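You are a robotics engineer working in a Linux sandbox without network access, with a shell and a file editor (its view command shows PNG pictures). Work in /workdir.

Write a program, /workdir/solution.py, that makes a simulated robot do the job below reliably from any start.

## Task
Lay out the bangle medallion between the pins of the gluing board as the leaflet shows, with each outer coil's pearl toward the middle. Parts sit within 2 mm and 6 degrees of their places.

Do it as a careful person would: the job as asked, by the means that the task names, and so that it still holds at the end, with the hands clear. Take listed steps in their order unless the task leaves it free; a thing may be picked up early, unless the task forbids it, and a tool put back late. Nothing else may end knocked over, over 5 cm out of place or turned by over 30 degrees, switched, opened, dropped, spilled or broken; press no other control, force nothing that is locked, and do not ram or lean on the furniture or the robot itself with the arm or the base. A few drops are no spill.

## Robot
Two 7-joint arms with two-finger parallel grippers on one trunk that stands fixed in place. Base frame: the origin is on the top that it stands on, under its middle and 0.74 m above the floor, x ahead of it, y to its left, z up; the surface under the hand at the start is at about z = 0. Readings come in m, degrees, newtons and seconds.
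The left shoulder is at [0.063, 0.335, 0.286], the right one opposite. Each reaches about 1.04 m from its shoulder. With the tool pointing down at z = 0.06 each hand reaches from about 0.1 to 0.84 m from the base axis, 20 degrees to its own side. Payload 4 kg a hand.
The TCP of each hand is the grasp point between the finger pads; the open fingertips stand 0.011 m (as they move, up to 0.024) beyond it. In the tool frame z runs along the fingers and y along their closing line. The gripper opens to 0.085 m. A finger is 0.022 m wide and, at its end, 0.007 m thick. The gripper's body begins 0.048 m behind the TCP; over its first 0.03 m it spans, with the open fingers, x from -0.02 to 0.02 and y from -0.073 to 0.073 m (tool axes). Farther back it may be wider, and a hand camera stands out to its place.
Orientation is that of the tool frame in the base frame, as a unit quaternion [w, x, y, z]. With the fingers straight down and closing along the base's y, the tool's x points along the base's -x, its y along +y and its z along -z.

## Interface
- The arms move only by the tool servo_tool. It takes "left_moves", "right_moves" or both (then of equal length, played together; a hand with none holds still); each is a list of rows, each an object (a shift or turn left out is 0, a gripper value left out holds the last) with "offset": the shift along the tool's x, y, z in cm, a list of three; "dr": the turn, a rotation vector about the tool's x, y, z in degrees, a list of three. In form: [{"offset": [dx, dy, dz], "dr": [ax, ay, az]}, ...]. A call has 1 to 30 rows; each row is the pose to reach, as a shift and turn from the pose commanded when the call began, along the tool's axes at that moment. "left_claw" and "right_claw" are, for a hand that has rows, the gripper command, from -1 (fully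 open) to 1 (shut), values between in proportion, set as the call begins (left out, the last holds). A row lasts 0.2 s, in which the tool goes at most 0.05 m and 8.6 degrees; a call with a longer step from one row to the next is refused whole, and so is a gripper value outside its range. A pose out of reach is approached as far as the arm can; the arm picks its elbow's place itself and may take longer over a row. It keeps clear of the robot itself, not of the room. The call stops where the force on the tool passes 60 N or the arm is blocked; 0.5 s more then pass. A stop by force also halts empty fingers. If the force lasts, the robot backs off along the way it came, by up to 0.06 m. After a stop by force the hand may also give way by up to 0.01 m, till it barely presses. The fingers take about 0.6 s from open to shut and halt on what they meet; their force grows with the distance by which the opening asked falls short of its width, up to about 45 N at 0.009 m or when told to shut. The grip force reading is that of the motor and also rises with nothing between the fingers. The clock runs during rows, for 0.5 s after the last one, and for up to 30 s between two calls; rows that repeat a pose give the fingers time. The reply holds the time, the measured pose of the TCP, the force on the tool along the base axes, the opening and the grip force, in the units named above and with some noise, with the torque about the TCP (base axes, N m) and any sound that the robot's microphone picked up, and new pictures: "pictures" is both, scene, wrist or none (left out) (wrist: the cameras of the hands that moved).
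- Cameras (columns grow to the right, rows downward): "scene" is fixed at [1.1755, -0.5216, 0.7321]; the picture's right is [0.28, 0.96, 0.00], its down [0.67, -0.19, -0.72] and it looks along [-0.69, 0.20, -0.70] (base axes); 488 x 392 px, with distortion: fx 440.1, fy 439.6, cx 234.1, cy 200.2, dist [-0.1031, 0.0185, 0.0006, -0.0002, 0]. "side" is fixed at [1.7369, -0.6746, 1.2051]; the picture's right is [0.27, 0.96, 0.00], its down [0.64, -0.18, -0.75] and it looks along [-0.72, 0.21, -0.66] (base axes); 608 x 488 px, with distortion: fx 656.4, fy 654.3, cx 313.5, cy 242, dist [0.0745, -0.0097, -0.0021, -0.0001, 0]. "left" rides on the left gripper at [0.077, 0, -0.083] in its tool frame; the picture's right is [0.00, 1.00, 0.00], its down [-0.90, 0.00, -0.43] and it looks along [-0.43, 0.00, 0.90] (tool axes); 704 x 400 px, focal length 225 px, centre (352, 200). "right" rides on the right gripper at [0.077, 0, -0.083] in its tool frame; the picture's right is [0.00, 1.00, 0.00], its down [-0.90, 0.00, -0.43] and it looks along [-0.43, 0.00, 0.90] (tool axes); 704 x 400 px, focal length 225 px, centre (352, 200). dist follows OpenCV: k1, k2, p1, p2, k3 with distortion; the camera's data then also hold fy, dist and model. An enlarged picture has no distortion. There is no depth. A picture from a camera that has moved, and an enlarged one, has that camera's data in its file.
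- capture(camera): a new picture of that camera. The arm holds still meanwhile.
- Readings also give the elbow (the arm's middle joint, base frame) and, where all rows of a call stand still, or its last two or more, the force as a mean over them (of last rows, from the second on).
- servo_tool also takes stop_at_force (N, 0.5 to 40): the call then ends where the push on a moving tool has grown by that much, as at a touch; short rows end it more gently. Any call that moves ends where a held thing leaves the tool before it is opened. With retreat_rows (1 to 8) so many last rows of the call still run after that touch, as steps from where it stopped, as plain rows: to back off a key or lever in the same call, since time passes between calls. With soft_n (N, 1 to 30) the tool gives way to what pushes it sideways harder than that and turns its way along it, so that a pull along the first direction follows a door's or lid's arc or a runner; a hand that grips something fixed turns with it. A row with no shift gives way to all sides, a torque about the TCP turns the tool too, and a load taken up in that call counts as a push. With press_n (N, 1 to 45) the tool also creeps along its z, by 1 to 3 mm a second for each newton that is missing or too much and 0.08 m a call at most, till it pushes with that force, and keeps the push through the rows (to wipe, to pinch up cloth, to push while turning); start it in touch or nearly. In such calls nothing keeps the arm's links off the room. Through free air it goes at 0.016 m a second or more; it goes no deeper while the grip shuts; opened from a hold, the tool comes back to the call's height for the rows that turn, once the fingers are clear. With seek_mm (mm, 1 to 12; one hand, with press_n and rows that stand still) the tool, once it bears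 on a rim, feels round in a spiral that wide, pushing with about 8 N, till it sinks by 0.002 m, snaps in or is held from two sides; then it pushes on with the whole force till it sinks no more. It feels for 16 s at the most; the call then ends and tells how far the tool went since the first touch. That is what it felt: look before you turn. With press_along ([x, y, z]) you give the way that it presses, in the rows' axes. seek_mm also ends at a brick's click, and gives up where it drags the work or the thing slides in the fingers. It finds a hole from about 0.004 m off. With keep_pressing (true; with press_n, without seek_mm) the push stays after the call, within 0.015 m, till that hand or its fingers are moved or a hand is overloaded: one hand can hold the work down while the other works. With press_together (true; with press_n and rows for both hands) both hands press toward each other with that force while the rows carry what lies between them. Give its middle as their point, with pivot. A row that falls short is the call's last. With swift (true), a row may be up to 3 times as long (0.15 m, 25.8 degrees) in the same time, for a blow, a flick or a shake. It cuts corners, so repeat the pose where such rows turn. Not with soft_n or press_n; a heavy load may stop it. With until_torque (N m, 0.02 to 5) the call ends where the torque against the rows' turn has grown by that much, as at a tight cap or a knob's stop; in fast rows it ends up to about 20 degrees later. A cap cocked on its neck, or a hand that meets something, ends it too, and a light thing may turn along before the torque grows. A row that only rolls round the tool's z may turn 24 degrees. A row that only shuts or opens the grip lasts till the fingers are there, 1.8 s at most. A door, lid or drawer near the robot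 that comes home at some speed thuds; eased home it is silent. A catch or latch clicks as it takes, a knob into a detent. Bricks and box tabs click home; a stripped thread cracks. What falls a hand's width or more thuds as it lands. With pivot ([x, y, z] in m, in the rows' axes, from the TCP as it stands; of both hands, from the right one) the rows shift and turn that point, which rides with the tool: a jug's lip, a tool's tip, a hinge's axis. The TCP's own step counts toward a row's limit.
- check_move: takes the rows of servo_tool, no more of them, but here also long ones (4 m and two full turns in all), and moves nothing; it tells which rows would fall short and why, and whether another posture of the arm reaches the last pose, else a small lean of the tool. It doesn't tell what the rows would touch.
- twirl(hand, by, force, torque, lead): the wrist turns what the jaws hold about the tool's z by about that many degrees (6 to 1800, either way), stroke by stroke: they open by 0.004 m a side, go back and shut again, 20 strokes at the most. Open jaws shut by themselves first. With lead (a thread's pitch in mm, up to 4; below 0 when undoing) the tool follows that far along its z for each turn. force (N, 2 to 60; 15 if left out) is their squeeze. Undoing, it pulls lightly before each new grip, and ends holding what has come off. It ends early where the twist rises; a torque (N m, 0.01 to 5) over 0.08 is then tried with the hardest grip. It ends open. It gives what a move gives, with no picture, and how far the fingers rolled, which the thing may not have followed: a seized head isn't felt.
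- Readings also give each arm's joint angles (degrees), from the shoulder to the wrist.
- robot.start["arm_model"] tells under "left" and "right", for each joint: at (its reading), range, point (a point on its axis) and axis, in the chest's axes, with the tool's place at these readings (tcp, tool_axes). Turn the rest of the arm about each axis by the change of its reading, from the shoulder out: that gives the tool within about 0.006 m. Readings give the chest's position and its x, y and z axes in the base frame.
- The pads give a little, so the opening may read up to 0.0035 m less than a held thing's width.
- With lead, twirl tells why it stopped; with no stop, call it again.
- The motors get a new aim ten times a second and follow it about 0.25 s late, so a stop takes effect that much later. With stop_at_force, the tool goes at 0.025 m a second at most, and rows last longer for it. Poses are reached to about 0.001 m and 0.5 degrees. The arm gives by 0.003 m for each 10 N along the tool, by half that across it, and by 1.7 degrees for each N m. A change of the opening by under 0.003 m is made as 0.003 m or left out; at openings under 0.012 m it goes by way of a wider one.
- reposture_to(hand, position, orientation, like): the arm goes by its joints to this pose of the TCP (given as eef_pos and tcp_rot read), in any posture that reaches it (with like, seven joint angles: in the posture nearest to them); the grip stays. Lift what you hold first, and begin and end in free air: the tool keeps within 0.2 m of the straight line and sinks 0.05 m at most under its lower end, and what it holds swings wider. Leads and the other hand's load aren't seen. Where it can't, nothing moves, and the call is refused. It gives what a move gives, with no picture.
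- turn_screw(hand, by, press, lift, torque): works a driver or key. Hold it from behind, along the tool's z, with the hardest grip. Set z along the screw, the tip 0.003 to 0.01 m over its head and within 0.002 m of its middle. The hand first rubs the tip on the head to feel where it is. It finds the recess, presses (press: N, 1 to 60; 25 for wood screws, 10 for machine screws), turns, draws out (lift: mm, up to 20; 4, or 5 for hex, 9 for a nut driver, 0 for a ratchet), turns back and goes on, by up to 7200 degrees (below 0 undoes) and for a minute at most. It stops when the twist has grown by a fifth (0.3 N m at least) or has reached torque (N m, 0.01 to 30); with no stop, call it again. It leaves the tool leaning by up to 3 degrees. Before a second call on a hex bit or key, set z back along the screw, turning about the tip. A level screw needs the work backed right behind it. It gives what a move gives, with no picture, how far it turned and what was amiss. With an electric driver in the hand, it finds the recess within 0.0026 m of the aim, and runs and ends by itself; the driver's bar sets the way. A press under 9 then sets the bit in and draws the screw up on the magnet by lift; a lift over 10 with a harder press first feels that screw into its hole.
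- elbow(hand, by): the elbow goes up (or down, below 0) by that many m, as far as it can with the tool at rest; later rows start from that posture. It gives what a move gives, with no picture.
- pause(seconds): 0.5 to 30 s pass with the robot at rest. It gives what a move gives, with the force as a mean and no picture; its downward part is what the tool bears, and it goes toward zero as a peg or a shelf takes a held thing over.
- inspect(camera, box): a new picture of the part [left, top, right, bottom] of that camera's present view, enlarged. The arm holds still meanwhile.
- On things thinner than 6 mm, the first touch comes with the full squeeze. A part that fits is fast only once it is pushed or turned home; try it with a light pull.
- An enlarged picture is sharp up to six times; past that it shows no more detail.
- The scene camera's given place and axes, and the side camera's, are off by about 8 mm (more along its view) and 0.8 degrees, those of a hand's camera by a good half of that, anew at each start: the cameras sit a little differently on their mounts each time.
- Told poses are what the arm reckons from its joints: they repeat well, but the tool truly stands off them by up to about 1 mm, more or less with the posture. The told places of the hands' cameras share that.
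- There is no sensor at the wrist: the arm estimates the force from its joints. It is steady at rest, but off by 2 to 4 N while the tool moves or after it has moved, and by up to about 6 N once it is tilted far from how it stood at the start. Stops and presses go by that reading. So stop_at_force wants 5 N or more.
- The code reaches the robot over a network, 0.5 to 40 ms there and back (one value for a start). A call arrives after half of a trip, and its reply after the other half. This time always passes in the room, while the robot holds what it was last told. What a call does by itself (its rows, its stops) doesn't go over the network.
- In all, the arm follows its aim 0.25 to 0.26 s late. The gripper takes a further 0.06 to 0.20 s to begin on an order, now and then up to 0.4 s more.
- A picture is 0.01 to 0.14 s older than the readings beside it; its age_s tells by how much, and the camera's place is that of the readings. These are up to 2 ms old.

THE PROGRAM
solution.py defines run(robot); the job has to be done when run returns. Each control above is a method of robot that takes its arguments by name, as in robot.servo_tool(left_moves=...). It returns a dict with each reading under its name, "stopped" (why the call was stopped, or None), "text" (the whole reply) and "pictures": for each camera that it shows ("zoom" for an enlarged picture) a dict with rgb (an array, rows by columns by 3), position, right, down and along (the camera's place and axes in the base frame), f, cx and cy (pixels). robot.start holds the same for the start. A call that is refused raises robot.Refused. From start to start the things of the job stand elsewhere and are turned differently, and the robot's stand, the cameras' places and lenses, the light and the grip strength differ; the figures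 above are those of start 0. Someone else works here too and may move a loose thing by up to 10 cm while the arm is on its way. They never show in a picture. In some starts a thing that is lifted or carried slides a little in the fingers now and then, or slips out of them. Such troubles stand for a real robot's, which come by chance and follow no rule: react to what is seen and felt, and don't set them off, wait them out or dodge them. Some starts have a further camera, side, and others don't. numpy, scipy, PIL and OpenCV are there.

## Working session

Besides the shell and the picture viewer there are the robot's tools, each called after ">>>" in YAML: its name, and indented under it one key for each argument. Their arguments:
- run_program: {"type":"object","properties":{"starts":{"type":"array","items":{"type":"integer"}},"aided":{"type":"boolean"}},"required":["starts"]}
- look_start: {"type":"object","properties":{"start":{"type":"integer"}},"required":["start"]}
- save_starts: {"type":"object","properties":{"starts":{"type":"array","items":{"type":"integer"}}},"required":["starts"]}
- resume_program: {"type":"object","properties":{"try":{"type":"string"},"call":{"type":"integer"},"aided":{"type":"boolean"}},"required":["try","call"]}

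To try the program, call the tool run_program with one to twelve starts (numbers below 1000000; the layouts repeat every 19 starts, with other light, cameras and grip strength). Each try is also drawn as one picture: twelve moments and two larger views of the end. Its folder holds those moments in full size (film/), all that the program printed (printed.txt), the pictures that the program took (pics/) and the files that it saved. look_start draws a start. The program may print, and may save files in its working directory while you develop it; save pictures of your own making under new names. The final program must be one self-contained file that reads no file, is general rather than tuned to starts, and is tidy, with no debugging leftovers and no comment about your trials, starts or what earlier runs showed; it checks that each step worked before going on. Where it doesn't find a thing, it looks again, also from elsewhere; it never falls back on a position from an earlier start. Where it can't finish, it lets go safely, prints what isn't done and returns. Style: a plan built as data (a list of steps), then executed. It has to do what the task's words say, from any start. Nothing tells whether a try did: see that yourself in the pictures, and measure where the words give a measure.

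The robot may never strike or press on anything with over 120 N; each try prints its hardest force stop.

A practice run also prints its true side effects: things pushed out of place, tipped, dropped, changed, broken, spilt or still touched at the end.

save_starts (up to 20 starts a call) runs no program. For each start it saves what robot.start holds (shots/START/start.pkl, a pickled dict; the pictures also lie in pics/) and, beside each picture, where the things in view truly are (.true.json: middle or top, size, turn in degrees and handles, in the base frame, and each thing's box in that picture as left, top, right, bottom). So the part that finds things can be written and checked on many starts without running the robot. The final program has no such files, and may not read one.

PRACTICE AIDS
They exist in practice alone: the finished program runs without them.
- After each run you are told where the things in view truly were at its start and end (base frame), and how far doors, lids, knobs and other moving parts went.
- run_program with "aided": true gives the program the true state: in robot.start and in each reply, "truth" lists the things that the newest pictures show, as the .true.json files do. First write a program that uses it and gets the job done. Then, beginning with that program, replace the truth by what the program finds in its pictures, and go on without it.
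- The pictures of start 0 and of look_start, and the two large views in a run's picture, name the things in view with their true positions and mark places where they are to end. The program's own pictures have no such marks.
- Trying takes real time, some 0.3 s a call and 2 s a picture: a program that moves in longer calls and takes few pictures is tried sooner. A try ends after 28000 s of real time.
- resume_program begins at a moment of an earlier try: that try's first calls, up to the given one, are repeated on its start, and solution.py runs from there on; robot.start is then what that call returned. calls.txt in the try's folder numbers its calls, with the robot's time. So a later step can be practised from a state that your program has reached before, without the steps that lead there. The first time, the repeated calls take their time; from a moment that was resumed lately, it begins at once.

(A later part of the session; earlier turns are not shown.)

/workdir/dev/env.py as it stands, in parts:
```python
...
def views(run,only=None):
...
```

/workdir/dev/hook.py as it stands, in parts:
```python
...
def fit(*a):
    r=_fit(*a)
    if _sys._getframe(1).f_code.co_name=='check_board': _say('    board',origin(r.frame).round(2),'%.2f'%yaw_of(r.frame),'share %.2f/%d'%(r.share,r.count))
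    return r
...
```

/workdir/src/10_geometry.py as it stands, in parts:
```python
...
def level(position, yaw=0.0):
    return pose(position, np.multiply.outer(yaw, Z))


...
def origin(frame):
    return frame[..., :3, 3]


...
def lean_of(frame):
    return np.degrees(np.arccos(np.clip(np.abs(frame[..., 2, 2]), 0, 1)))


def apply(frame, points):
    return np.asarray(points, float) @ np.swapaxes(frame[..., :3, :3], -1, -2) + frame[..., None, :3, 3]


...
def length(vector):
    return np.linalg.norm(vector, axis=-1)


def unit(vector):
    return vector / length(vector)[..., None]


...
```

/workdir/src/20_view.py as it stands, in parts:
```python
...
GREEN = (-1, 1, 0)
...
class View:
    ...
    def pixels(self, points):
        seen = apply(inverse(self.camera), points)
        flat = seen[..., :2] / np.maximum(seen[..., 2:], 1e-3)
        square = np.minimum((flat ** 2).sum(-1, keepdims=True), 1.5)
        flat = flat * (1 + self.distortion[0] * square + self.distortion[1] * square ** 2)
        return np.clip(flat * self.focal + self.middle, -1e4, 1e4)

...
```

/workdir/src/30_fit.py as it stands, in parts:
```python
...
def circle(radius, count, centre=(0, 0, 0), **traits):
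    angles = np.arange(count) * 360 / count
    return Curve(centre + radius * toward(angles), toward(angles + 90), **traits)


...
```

```bash
cd /workdir/dev && cat > t21.py <<'E'
from env import *
import itertools
def tb(R,sw,up=True,tone=GREEN,c=0.25): return [circle(R,90,1.5*Z,tone=tone,contrast=c,side=s,swell=s*sw,upper=up) for s in (1,-1)]
for run in ('014_start1','014_start5','013_start1'):
    V=views(run,lambda n,e:any(f['kind']=='bangle' and f['frame'] is not None for f in e['fits']) and e['tag'] in ('pick','verify','look_down_at'))
    for i,v in enumerate(V):
        if not v: continue
        f=max((f for f in v.e['fits'] if f['frame'] is not None and f['kind']=='bangle'),key=lambda f:f['share'])['frame']
        T=[t for t in v.e['truth'] if t['name']=='thin bangle' and length(1000*np.array(t['centre'][:2])-origin(f)[:2])<6]
        if not T: continue
        t=max(T,key=lambda t:t['centre'][2])
        if t['tilt']>2: continue
        z=16 if t['centre'][2]<0.0185 else 19.2+3*round((1000*t['centre'][2]-20.7)/3)
        g=level([*origin(f)[:2],z]); o=[]
        for R,sw in ((31.8,1.2),(32,1.2),(31.95,1.35)):
            r=fit([v],tb(R,sw),g,(3,3,0.01,0.01),(3,1.5,0.8,0.6)); q=fit([v],tb(R,sw),g,(3,3,8,0.01),(3,1.5,0.8,0.6))
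            o.append('%5.1f %.2f (l%4.1f %.2f)'%(origin(r.frame)[2]-z,r.share,lean_of(q.frame),q.share))
        print(run[:3],run[-1],i,v.tag[:6],'z%.0f'%z,'ob%2.0f'%np.degrees(np.arccos(unit(origin(v.camera-g))[2])),' | '.join(o))
E
python t21.py
```

```text
014 1 103 look_d z16 ob22   0.6 0.76 (l 0.7 0.77) |  -0.3 0.73 (l 0.8 0.77) |  -0.5 0.72 (l 2.7 0.86)
014 1 104 pick z16 ob37   0.6 0.99 (l 0.4 1.00) |  -0.2 0.99 (l 0.4 1.00) |  -0.1 1.00 (l 0.3 0.99)
014 1 155 look_d z19 ob 2   1.3 0.87 (l 2.9 0.87) |   0.3 0.86 (l 3.0 0.86) |  -0.2 0.87 (l 3.0 0.86)
014 1 158 verify z19 ob30   1.0 0.82 (l 2.2 0.74) |   0.2 0.83 (l 2.3 0.76) |   0.1 0.84 (l 1.9 0.72)
014 1 159 look_d z16 ob 2   1.1 0.67 (l 7.7 0.82) |   0.2 0.70 (l 7.9 0.84) |  -0.2 0.68 (l 7.9 0.82)
014 1 160 pick z16 ob28   0.9 0.68 (l 0.9 0.80) |   0.1 0.68 (l 0.9 0.80) |   0.2 0.69 (l 1.1 0.73)
014 1 161 pick z16 ob29   1.3 0.66 (l 1.3 0.77) |   0.6 0.66 (l 1.3 0.79) |  -0.0 0.70 (l 0.9 0.72)
014 1 162 look_d z16 ob 3  -0.1 0.70 (l 7.4 0.87) |  -1.0 0.68 (l 7.4 0.86) |  -1.5 0.67 (l 7.4 0.87)
014 1 163 pick z16 ob30   0.8 0.87 (l 0.8 0.93) |  -0.0 0.87 (l 0.9 0.96) |   0.0 0.97 (l 0.5 0.99)
014 1 164 pick z16 ob30   0.9 1.00 (l 0.5 1.00) |   0.1 0.99 (l 0.5 1.00) |   0.1 1.00 (l 0.2 1.00)
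014 1 168 verify z22 ob31   0.7 0.96 (l 0.7 0.97) |  -0.0 0.92 (l 0.7 0.97) |  -0.1 0.92 (l 0.6 0.92)
014 1 169 look_d z16 ob22   1.2 0.91 (l 0.3 0.89) |   0.1 0.91 (l 0.3 0.88) |   0.2 0.87 (l 0.1 0.89)
014 1 170 pick z16 ob42  -0.2 0.73 (l 1.0 0.87) |  -0.8 0.74 (l 1.0 0.87) |  -0.7 0.80 (l 0.9 0.88)
014 1 180 verify z25 ob31   1.5 0.62 (l 0.5 0.66) |   0.7 0.62 (l 0.4 0.64) |   0.8 0.59 (l 0.3 0.68)
014 1 210 verify z25 ob 3   1.1 0.63 (l10.1 0.81) |   0.6 0.74 (l10.2 0.82) |   0.1 0.70 (l10.3 0.80)
014 1 211 look_d z25 ob 2   0.2 0.59 (l 8.8 0.82) |   0.4 0.58 (l 9.0 0.84) |   0.9 0.79 (l 9.0 0.83)
014 1 220 look_d z25 ob 3   1.9 0.76 (l 7.7 0.76) |   1.0 0.79 (l 7.4 0.74) |   0.5 0.74 (l 7.5 0.76)
014 1 223 verify z25 ob31   1.4 0.74 (l 0.7 0.76) |   0.6 0.73 (l 0.6 0.74) |   0.6 0.72 (l 0.4 0.72)
014 1 224 look_d z25 ob 3   2.4 0.73 (l 7.6 0.80) |   1.5 0.73 (l 7.9 0.80) |   1.0 0.77 (l 5.3 0.83)
014 1 226 look_d z25 ob 3   2.6 0.79 (l16.7 0.54) |   1.6 0.74 (l17.1 0.59) |   1.2 0.74 (l 4.8 0.84)
014 1 229 verify z25 ob31   2.0 0.67 (l 0.5 0.68) |   1.3 0.66 (l 0.5 0.68) |   1.3 0.58 (l 0.9 0.66)
014 1 230 look_d z25 ob 2   0.9 0.67 (l 8.3 0.78) |  -0.0 0.66 (l 8.5 0.78) |  -0.5 0.64 (l 8.6 0.74)
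014 1 243 look_d z25 ob 2   2.7 0.62 (l 4.7 0.63) |   1.8 0.63 (l 4.5 0.67) |   1.3 0.62 (l 4.5 0.66)
014 1 246 verify z25 ob31   1.1 0.67 (l 0.7 0.73) |   0.8 0.69 (l 0.8 0.73) |   0.1 0.69 (l 0.3 0.70)
014 5 68 look_d z16 ob 4   1.1 0.63 (l 6.7 0.81) |   0.3 0.67 (l 6.7 0.81) |  -0.2 0.67 (l 6.8 0.82)
014 5 69 pick z16 ob29   0.6 0.74 (l 1.2 0.80) |  -0.2 0.71 (l 1.2 0.82) |  -0.3 0.72 (l 0.8 0.79)
014 5 70 pick z16 ob30   0.2 0.64 (l 2.0 0.76) |  -0.6 0.66 (l 2.0 0.74) |  -2.0 0.57 (l 1.8 0.80)
014 5 93 verify z19 ob30   0.3 0.56 (l 2.2 0.80) |  -0.4 0.58 (l 2.2 0.81) |  -0.6 0.62 (l 1.9 0.79)
014 5 94 look_d z16 ob14   0.8 0.64 (l 6.1 0.71) |  -0.4 0.66 (l 5.9 0.69) |  -0.3 0.72 (l 5.8 0.79)
014 5 95 pick z16 ob38  -2.2 0.72 (l 1.6 0.80) |  -3.0 0.71 (l 1.6 0.80) |  -2.8 0.67 (l 1.4 0.77)
014 5 101 verify z22 ob38   0.6 0.74 (l 0.8 0.86) |  -0.1 0.73 (l 0.8 0.86) |  -0.2 0.74 (l 0.7 0.79)
014 5 102 look_d z16 ob 4  -0.3 0.87 (l 3.8 0.81) |  -1.3 0.84 (l 4.0 0.81) |  -1.8 0.86 (l 4.2 0.81)
014 5 103 pick z16 ob30   0.4 0.72 (l 0.5 0.70) |  -0.5 0.73 (l 0.6 0.71) |  -0.4 0.67 (l 0.1 0.67)
014 5 107 verify z25 ob31   0.2 0.60 (l 1.3 0.72) |  -0.5 0.57 (l 1.4 0.73) |  -0.5 0.60 (l 0.8 0.70)
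014 5 154 verify z25 ob19   1.1 0.88 (l 1.1 0.91) |   0.1 0.84 (l 1.1 0.91) |   0.0 0.93 (l 0.5 0.93)
013 1 111 look_d z16 ob 3  -0.9 0.76 (l 5.8 0.78) |  -2.0 0.72 (l 6.1 0.76) |  -2.5 0.71 (l 6.6 0.81)
013 1 112 pick z16 ob41  -0.1 1.00 (l 0.3 1.00) |  -0.8 1.00 (l 0.3 1.00) |  -0.8 1.00 (l 0.2 1.00)
013 1 113 pick z16 ob41   0.2 0.98 (l 0.2 1.00) |  -0.5 0.99 (l 0.3 1.00) |  -0.4 1.00 (l 0.1 1.00)
```

```bash
cd /workdir/dev && cat > t22.py <<'E'
from env import *
ims=[]
for run,i in (('014_start1',159),('014_start1',160),('014_start5',95),('014_start1',229)):
    v=views(run,lambda n,e:n==i)[i]
    f=max((f for f in v.e['fits'] if f['frame'] is not None),key=lambda f:f['share'])['frame']
    f=level(origin(f))
    c=circle(31.9,360,1.5*Z); P=apply(f,c.points); o=unit(np.cross(c.tangents,origin(v.camera)-P))
    off=np.arange(-3.5,3.5,0.08); px=v.pixels(P[None]+off[:,None,None]*o[None]).astype(np.float32)
    im=cv2.remap(v.rgb,px,None,cv2.INTER_LINEAR); L=cv2.remap(v.logs,px,None,cv2.INTER_LINEAR)
    g=np.clip((L@np.float32(GREEN)+0.7)*140,0,255).astype(np.uint8)
    ims.append(np.hstack([im,np.repeat(g[...,None],3,2)]))
cv2.imwrite('a.png',cv2.resize(np.vstack(ims)[...,::-1],None,fx=2,fy=2))
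E
python t22.py
```

```text
(no output)
```

View /workdir/dev/a.png

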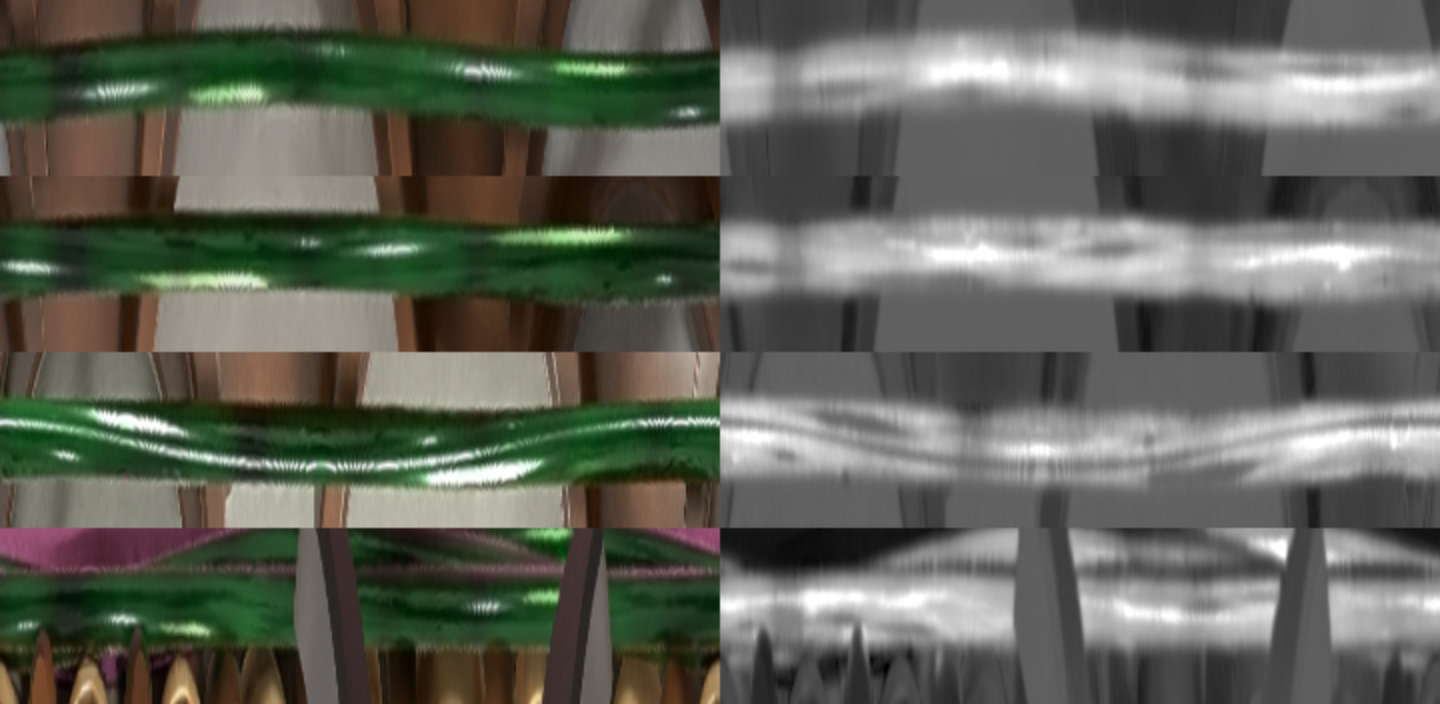

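```bash
cd /workdir/dev && sed -i 's/for R,sw in ((31.8,1.2),(32,1.2),(31.95,1.35)):/for R,sw,up,RE in ((31.95,1.25,True,(3,1.6,1.6)),(31.95,1.25,False,(3,1.6,1.6)),(31.95,1.25,False,(3,1.6,1.2))):/; s/tb(R,sw)/tb(R,sw,up)/g; s/(3,1.5,0.8,0.6)/RE/g' t21.py && python t21.py
```

```text
014 1 103 look_d z16 ob22  -0.4 0.97 (l 1.1 0.98) |  -0.8 0.99 (l 0.4 0.98) |  -0.7 0.96 (l 0.5 0.96)
014 1 104 pick z16 ob37   0.0 0.97 (l 0.3 0.98) |  -0.1 0.98 (l 0.1 0.98) |  -0.1 0.96 (l 0.1 0.96)
014 1 155 look_d z19 ob 2   0.0 0.96 (l 4.0 0.96) |  -0.1 0.98 (l 2.3 0.98) |  -0.0 0.94 (l 2.0 0.94)
014 1 158 verify z19 ob30   0.0 0.78 (l 2.1 0.83) |   0.5 0.85 (l 0.3 0.86) |   0.5 0.79 (l 0.2 0.82)
014 1 159 look_d z16 ob 2  -0.3 0.91 (l 8.9 0.93) |  -0.3 0.91 (l 3.4 0.91) |  -0.4 0.93 (l 3.7 0.90)
014 1 160 pick z16 ob28   0.2 0.99 (l 1.4 1.00) |   0.0 0.94 (l 0.3 0.96) |   0.1 0.96 (l 0.2 0.93)
014 1 161 pick z16 ob29   0.2 1.00 (l 1.0 1.00) |  -0.0 0.93 (l 0.4 0.93) |  -0.0 0.96 (l 0.4 0.95)
014 1 162 look_d z16 ob 3  -0.6 0.91 (l 7.8 0.96) |  -0.4 0.94 (l 3.7 0.94) |  -0.4 0.94 (l 4.0 0.92)
014 1 163 pick z16 ob30   0.3 1.00 (l 0.8 1.00) |   0.0 0.98 (l 0.7 0.98) |   0.1 0.98 (l 0.6 0.98)
014 1 164 pick z16 ob30   0.2 0.99 (l 0.3 0.98) |   0.1 0.97 (l 0.2 0.97) |   0.0 0.97 (l 0.2 0.98)
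014 1 168 verify z22 ob31  -0.0 0.89 (l 0.5 0.92) |   0.1 0.86 (l 0.3 0.87) |   0.2 0.91 (l 0.3 0.91)
014 1 169 look_d z16 ob22   0.2 0.99 (l 0.1 0.99) |   0.1 0.98 (l 0.2 0.98) |   0.1 0.96 (l 0.2 0.95)
014 1 170 pick z16 ob42  -0.5 0.99 (l 1.0 1.00) |  -0.2 0.97 (l 0.6 0.96) |  -0.1 0.96 (l 0.7 0.92)
014 1 180 verify z25 ob31   0.9 0.82 (l 0.5 0.82) |   1.5 0.72 (l 0.9 0.68) |   1.5 0.69 (l 1.0 0.67)
014 1 210 verify z25 ob 3  -0.0 0.96 (l11.3 0.94) |   0.4 0.86 (l11.1 0.80) |   0.5 0.87 (l 9.9 0.78)
014 1 211 look_d z25 ob 2  -0.0 0.92 (l 9.4 0.96) |   1.1 0.90 (l 2.5 0.93) |   1.2 0.89 (l 2.1 0.89)
014 1 220 look_d z25 ob 3   0.8 0.86 (l 8.1 0.93) |   0.8 0.89 (l 1.4 0.91) |   0.8 0.89 (l 2.0 0.89)
014 1 223 verify z25 ob31   0.9 0.78 (l 0.8 0.78) |   0.9 0.67 (l 0.7 0.67) |   0.8 0.68 (l 0.7 0.67)
014 1 224 look_d z25 ob 3   1.3 0.84 (l 7.7 0.84) |   0.7 0.86 (l 4.5 0.90) |   0.7 0.81 (l 4.3 0.82)
014 1 226 look_d z25 ob 3   1.5 0.81 (l17.4 0.77) |   1.1 0.86 (l 4.3 0.89) |   1.1 0.81 (l 3.6 0.78)
014 1 229 verify z25 ob31   1.2 0.78 (l 0.4 0.79) |   1.1 0.73 (l 0.2 0.73) |   1.1 0.74 (l 0.3 0.76)
014 1 230 look_d z25 ob 2   0.3 0.89 (l 8.9 0.92) |   0.5 0.86 (l 6.2 0.90) |   0.7 0.83 (l 6.2 0.89)
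014 1 243 look_d z25 ob 2   2.0 0.88 (l 6.3 0.89) |   1.6 0.86 (l 3.1 0.87) |   1.6 0.87 (l 3.2 0.86)
014 1 246 verify z25 ob31   0.7 0.79 (l 0.6 0.79) |   0.5 0.76 (l 0.1 0.76) |   0.5 0.76 (l 0.1 0.75)
014 5 68 look_d z16 ob 4  -0.4 0.94 (l 7.1 0.98) |  -0.3 0.91 (l 6.9 0.92) |  -0.4 0.84 (l 7.3 0.79)
014 5 69 pick z16 ob29   0.1 0.96 (l 1.1 0.97) |  -0.1 0.96 (l 0.4 0.94) |  -0.0 0.92 (l 0.4 0.92)
014 5 70 pick z16 ob30  -1.2 0.98 (l 1.9 0.89) |  -0.4 0.88 (l 0.5 0.87) |  -0.4 0.81 (l 0.4 0.83)
014 5 93 verify z19 ob30  -0.8 0.89 (l 2.0 0.84) |   0.2 0.75 (l 0.5 0.76) |   0.2 0.69 (l 0.4 0.72)
014 5 94 look_d z16 ob14  -0.8 0.93 (l 5.4 0.88) |  -0.0 0.91 (l 1.0 0.91) |   0.0 0.76 (l 1.1 0.77)
014 5 95 pick z16 ob38  -2.1 0.93 (l 1.7 0.97) |  -0.5 0.88 (l 0.6 0.92) |  -0.4 0.82 (l 0.5 0.79)
014 5 101 verify z22 ob38   0.1 0.93 (l 0.7 0.96) |   0.6 0.81 (l 0.6 0.78) |   0.7 0.81 (l 0.6 0.78)
014 5 102 look_d z16 ob 4  -1.0 1.00 (l 6.0 0.97) |  -0.5 0.96 (l 5.0 0.96) |  -0.4 0.83 (l 4.7 0.90)
014 5 103 pick z16 ob30  -0.1 0.96 (l 0.6 0.98) |  -0.1 0.91 (l 0.7 0.91) |  -0.1 0.89 (l 0.7 0.83)
014 5 107 verify z25 ob31  -0.3 0.99 (l 1.0 0.99) |   0.2 0.74 (l 1.6 0.77) |   0.3 0.71 (l 1.7 0.76)
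014 5 154 verify z25 ob19   0.1 0.86 (l 1.7 0.88) |   0.3 0.83 (l 0.7 0.86) |   0.4 0.90 (l 0.7 0.90)
013 1 111 look_d z16 ob 3  -1.5 0.98 (l 6.3 0.94) |  -1.1 0.97 (l 2.5 0.97) |  -1.0 0.96 (l 3.0 0.97)
013 1 112 pick z16 ob41  -0.6 0.99 (l 0.2 0.99) |  -0.7 0.97 (l 0.2 0.98) |  -0.7 0.96 (l 0.2 0.97)
013 1 113 pick z16 ob41  -0.3 0.97 (l 0.2 0.96) |  -0.4 0.96 (l 0.1 0.96) |  -0.4 0.95 (l 0.1 0.94)
```

```bash
cd /workdir && for r in 014_start1 014_start5; do echo $r; grep -B1 -E 'locate (pompom|pearl|hanging)' runs/$r/trace.txt | grep -v '^--' | sed -E 's/ q \[.*//; s/ +/ /g; s/yaw [-0-9.]* lean/l/; s/ tw.*lean/ l/; s/ wr[0-9]*//;s/locate //' | awk '/^ view/{v=$2" "$3" "$(NF-1)" "$NF; next}{print v, $0}' | cut -c1-150; done
```

```text
014_start1
181 look_down_at h160 l1  pearl at [ 468.3 -289.6 12. ] l 0.0 moved [-1.5 1.5 -0. ] 0.0 share 1.00/72 TRUTH d[0.3 1.4] z-0
182 pick h155 l0  pearl at [ 468.1 -289.7 12. ] l 0.0 moved [-0.2 -0.1 0. ] 0.0 share 1.00/72 TRUTH d[0.1 1.3] z-0
184 check_hold h132 l0  pearl at [ 497. -448.7 46.9] l 0.4 moved [0.4 0.7 0. ] -0.0 share 0.76/55 TRUTH d[0. 1.3] z-0 tilt 2
185 check_hold h132 l0  pearl at [ 497.5 -450.8 27.9] l 0.1 moved [ 0.6 -0.4 0. ] -0.0 share 0.81/58 TRUTH d[0.5 1.2] z-0 tilt 1
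186 verify h132 l0  pearl at [ 497.1 -449.6 19.8] l 0.0 moved [0.3 0.3 0. ] 0.0 share 0.89/64 TRUTH d[1.1 1.4] z1 tilt 1
187 look_down_at h160 l0  hanging ring at [ 388.1 -315.5 0.4] l 0.0 moved [0.8 1.8 0.4] 0.0 share 0.93/168 TRUTH d[1.1 1.5] z0
188 pick h155 l0  hanging ring at [ 387.7 -315.2 0. ] l 0.0 moved [-0.4 0.4 -0.3] -0.0 share 1.00/180 TRUTH d[0.7 1.8] z0
190 check_hold h80 l0  hanging ring at [ 434.2 -512.4 50. ] l 0.3 moved [0.3 0.3 0.4] 0.0 share 0.95/171 TRUTH d[0.2 1.6] z0
191 check_hold h80 l0  hanging ring at [ 433.7 -512.4 18. ] l 1.4 moved [ 0.1 0.7 -0.7] 0.0 share 0.76/136 TRUTH d[0.7 1.6] z-0
192 verify h80 l0  hanging ring at [ 433.7 -512.8 18.3] l 0.0 moved [-0.2 -0.1 0.2] -0.0 share 0.77/139 TRUTH d[0.7 1.2] z0
193 look_down_at h70 l0  pompom at [ 303.9 -403.6 0.1] l 0.0 moved [-0.9 -1.2 0.1] -0.0 share 0.99/71 TRUTH d[-0.1 1.4] z0
194 pick h155 l5  pompom at [ 306.1 -404.2 0. ] l 0.0 moved [ 2.2 -0.6 -0.1] 0.0 share 0.94/68 TRUTH d[2.1 0.8] z0
196 check_hold h170 l5  pompom at [ 556.5 -389.7 47.1] l 0.0 moved [-0.9 0.5 -0.4] 0.0 share 0.90/65 TRUTH d[0.5 0.3] z0 tilt 1
197 check_hold h170 l5  pompom at [ 557.3 -388.8 18.2] l 0.2 moved [-0. -0.1 -0.3] 0.0 share 0.89/64 TRUTH d[0.3 1.2] z-1 tilt 1
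198 verify h170 l5  pompom at [ 558.1 -389. 17.6] l 0.0 moved [ 0.9 -0.6 -0.1] 0.0 share 0.94/68 TRUTH d[1.1 1. ] z-0
213 verify h90 l0  pearl at [ 496.5 -449.5 18.7] l 0.0 moved [-0.2 0.2 0. ] 0.0 share 0.92/66 TRUTH d[0.5 1.5] z-0 tilt 1
214 verify h90 l0  hanging ring NONE
217 verify h100 l0  pompom NONE
217 verify h100 l0  board [ 497.22 -449.66 18.28] 45.07 share 0.15/67
217 verify h100 l0  pompom at [ 434.5 -513.1 17.8] l 0.0 moved [-1.8 -2.8 0.3] 0.0 share 0.89/64 TRUTH d[-122.5 -123.1] z-0
217 verify h100 l0  pompom at [ 434.5 -513.1 18.3] l 0.0 moved [-1.8 -2.8 0.3] 0.0 share 0.90/65 TRUTH d[-122.5 -123.1] z0
014_start5
108 look_down_at h-180 l0  pearl at [431.6 316.3 12. ] l 0.0 moved [-0.1 -0.7 0. ] -0.0 share 1.00/72 TRUTH d[-0.4 -0.7] z0
109 pick h180 l0  pearl at [431.4 316.2 12. ] l 0.0 moved [-0.2 -0.1 -0. ] 0.0 share 0.93/67 TRUTH d[-0.6 -0.8] z-0
111 check_hold h-165 l0  pearl at [521.4 424.6 47.2] l 0.2 moved [ 0.1 -1. 0. ] 0.0 share 0.62/45 TRUTH d[-0.6 -1.4] z0 tilt 2
112 check_hold h-165 l0  pearl at [522. 425.2 27.2] l 0.1 moved [ 0.4 0.2 -0. ] 0.0 share 0.62/45 TRUTH d[-0. -0.8] z0 tilt 2
113 verify h-165 l0  pearl at [522.1 425.4 19.2] l 0.0 moved [0.4 0.1 0. ] 0.0 share 0.78/56 TRUTH d[ 0.1 -0.6] z0 tilt 2
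114 look_down_at h-140 l1  hanging ring at [438.6 595.1 0.1] l 0.0 moved [-0.6 0.5 0.1] -0.0 share 0.97/174 TRUTH d[-0.4 0.1] z0
115 pick h-160 l0  hanging ring at [439.1 594.8 0. ] l 0.0 moved [ 0.4 -0.3 -0.1] 0.0 share 0.99/179 TRUTH d[ 0.1 -0.2] z0
117 check_hold h170 l0  hanging ring at [584.5 362.8 50.3] l 0.3 moved [-0.4 -0.5 0.2] 0.0 share 0.86/155 TRUTH d[-0.5 -0.2] z0
118 check_hold h170 l0  hanging ring at [583.6 362.3 18.9] l 0.3 moved [-0.2 -0.3 0.7] -0.0 share 0.78/140 TRUTH d[-0.4 -0.7] z1 tilt 1
119 verify h170 l0  hanging ring at [584.5 362.3 18.4] l 0.0 moved [ 0.3 -0.2 0.5] -0.0 share 0.79/142 TRUTH d[-0.5 -0.7] z0
120 look_down_at h150 l0  pompom at [536.4 211.1 0.1] l 0.0 moved [ 0.9 -0.9 0.1] -0.0 share 0.99/71 TRUTH d[-0.6 0.1] z0
121 pick h145 l0  pompom at [537.6 209.9 0.1] l 0.0 moved [ 1.2 -1.2 0. ] 0.0 share 0.97/70 TRUTH d[ 0.6 -1.1] z0
123 check_hold h175 l0  pompom at [459. 484.5 47.2] l 0.1 moved [-0.7 -1. -0.3] -0.0 share 0.89/64 TRUTH d[-0. -1.5] z0 tilt 3
124 check_hold h175 l0  pompom at [460.3 486.1 18.1] l 0.1 moved [-0.5 0.3 -0.3] 0.0 share 0.94/68 TRUTH d[ 0.3 -0.9] z0 tilt 3
125 check_hold h167 l0  pompom at [461.4 486. 17.4] l 0.2 moved [ 0.1 -0.1 -0.2] -0.0 share 0.96/69 TRUTH d[ 0.4 -1. ] z-1 tilt 3
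126 verify h167 l0  pompom at [462.2 484.8 17.8] l 0.0 moved [ 1.1 -1.1 0. ] 0.0 share 0.97/70 TRUTH d[ 1.2 -0.2] z-0
137 look_down_at h120 l0  pompom at [460.5 485.1 18. ] l 0.0 moved [0.2 1.1 0. ] 0.0 share 0.97/70 TRUTH d[-0.5 0.1] z0
138 pick h125 l0  pompom at [461.4 483.9 17.9] l 0.0 moved [ 0.9 -1.3 -0.2] 0.0 share 0.94/68 TRUTH d[ 0.4 -1.1] z-0
140 check_hold h125 l0  pompom at [460.8 487. 47.1] l 0.0 moved [-1.1 0.6 -0.5] 0.0 share 0.96/69 TRUTH d[-0.2 -1. ] z-2
141 check_hold h125 l0  pompom at [460.8 486.9 17.7] l 0.0 moved [ 0.1 0.2 -0.4] 0.0 share 0.97/70 TRUTH d[-0.2 -1.1] z-1
142 verify h125 l0  pompom at [461. 485.3 17.4] l 0.0 moved [ 0.2 -1.1 -0.1] 0.0 share 0.97/70 TRUTH d[ 0. -1.7] z-1
155 verify h130 l0  pearl at [521.7 425.7 18.7] l 0.0 moved [0.2 0.1 0. ] 0.0 share 1.00/72 TRUTH d[-0.3 -0.3] z-0 tilt 2
156 verify h130 l0  hanging ring NONE
156 verify h130 l0  board [521.32 425.92 17.16] -44.96 share 0.18/81
156 verify h130 l0  hanging ring at [584.7 362.7 18.3] l 0.0 moved [0.4 0.1 0.7] 0.0 share 0.78/140 TRUTH d[-0.3 -0.3] z0
156 verify h130 l0  hanging ring at [584.7 362.7 18.3] l 0.0 moved [0.4 0.1 0.3] -0.0 share 0.82/148 TRUTH d[-0.3 -0.3] z0
159 verify h130 l0  pompom at [460.8 485.7 16.9] l 0.0 moved [ 0.1 -0.7 -0.3] 0.0 share 0.86/62 TRUTH d[-0.2 -1.3] z-1
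```

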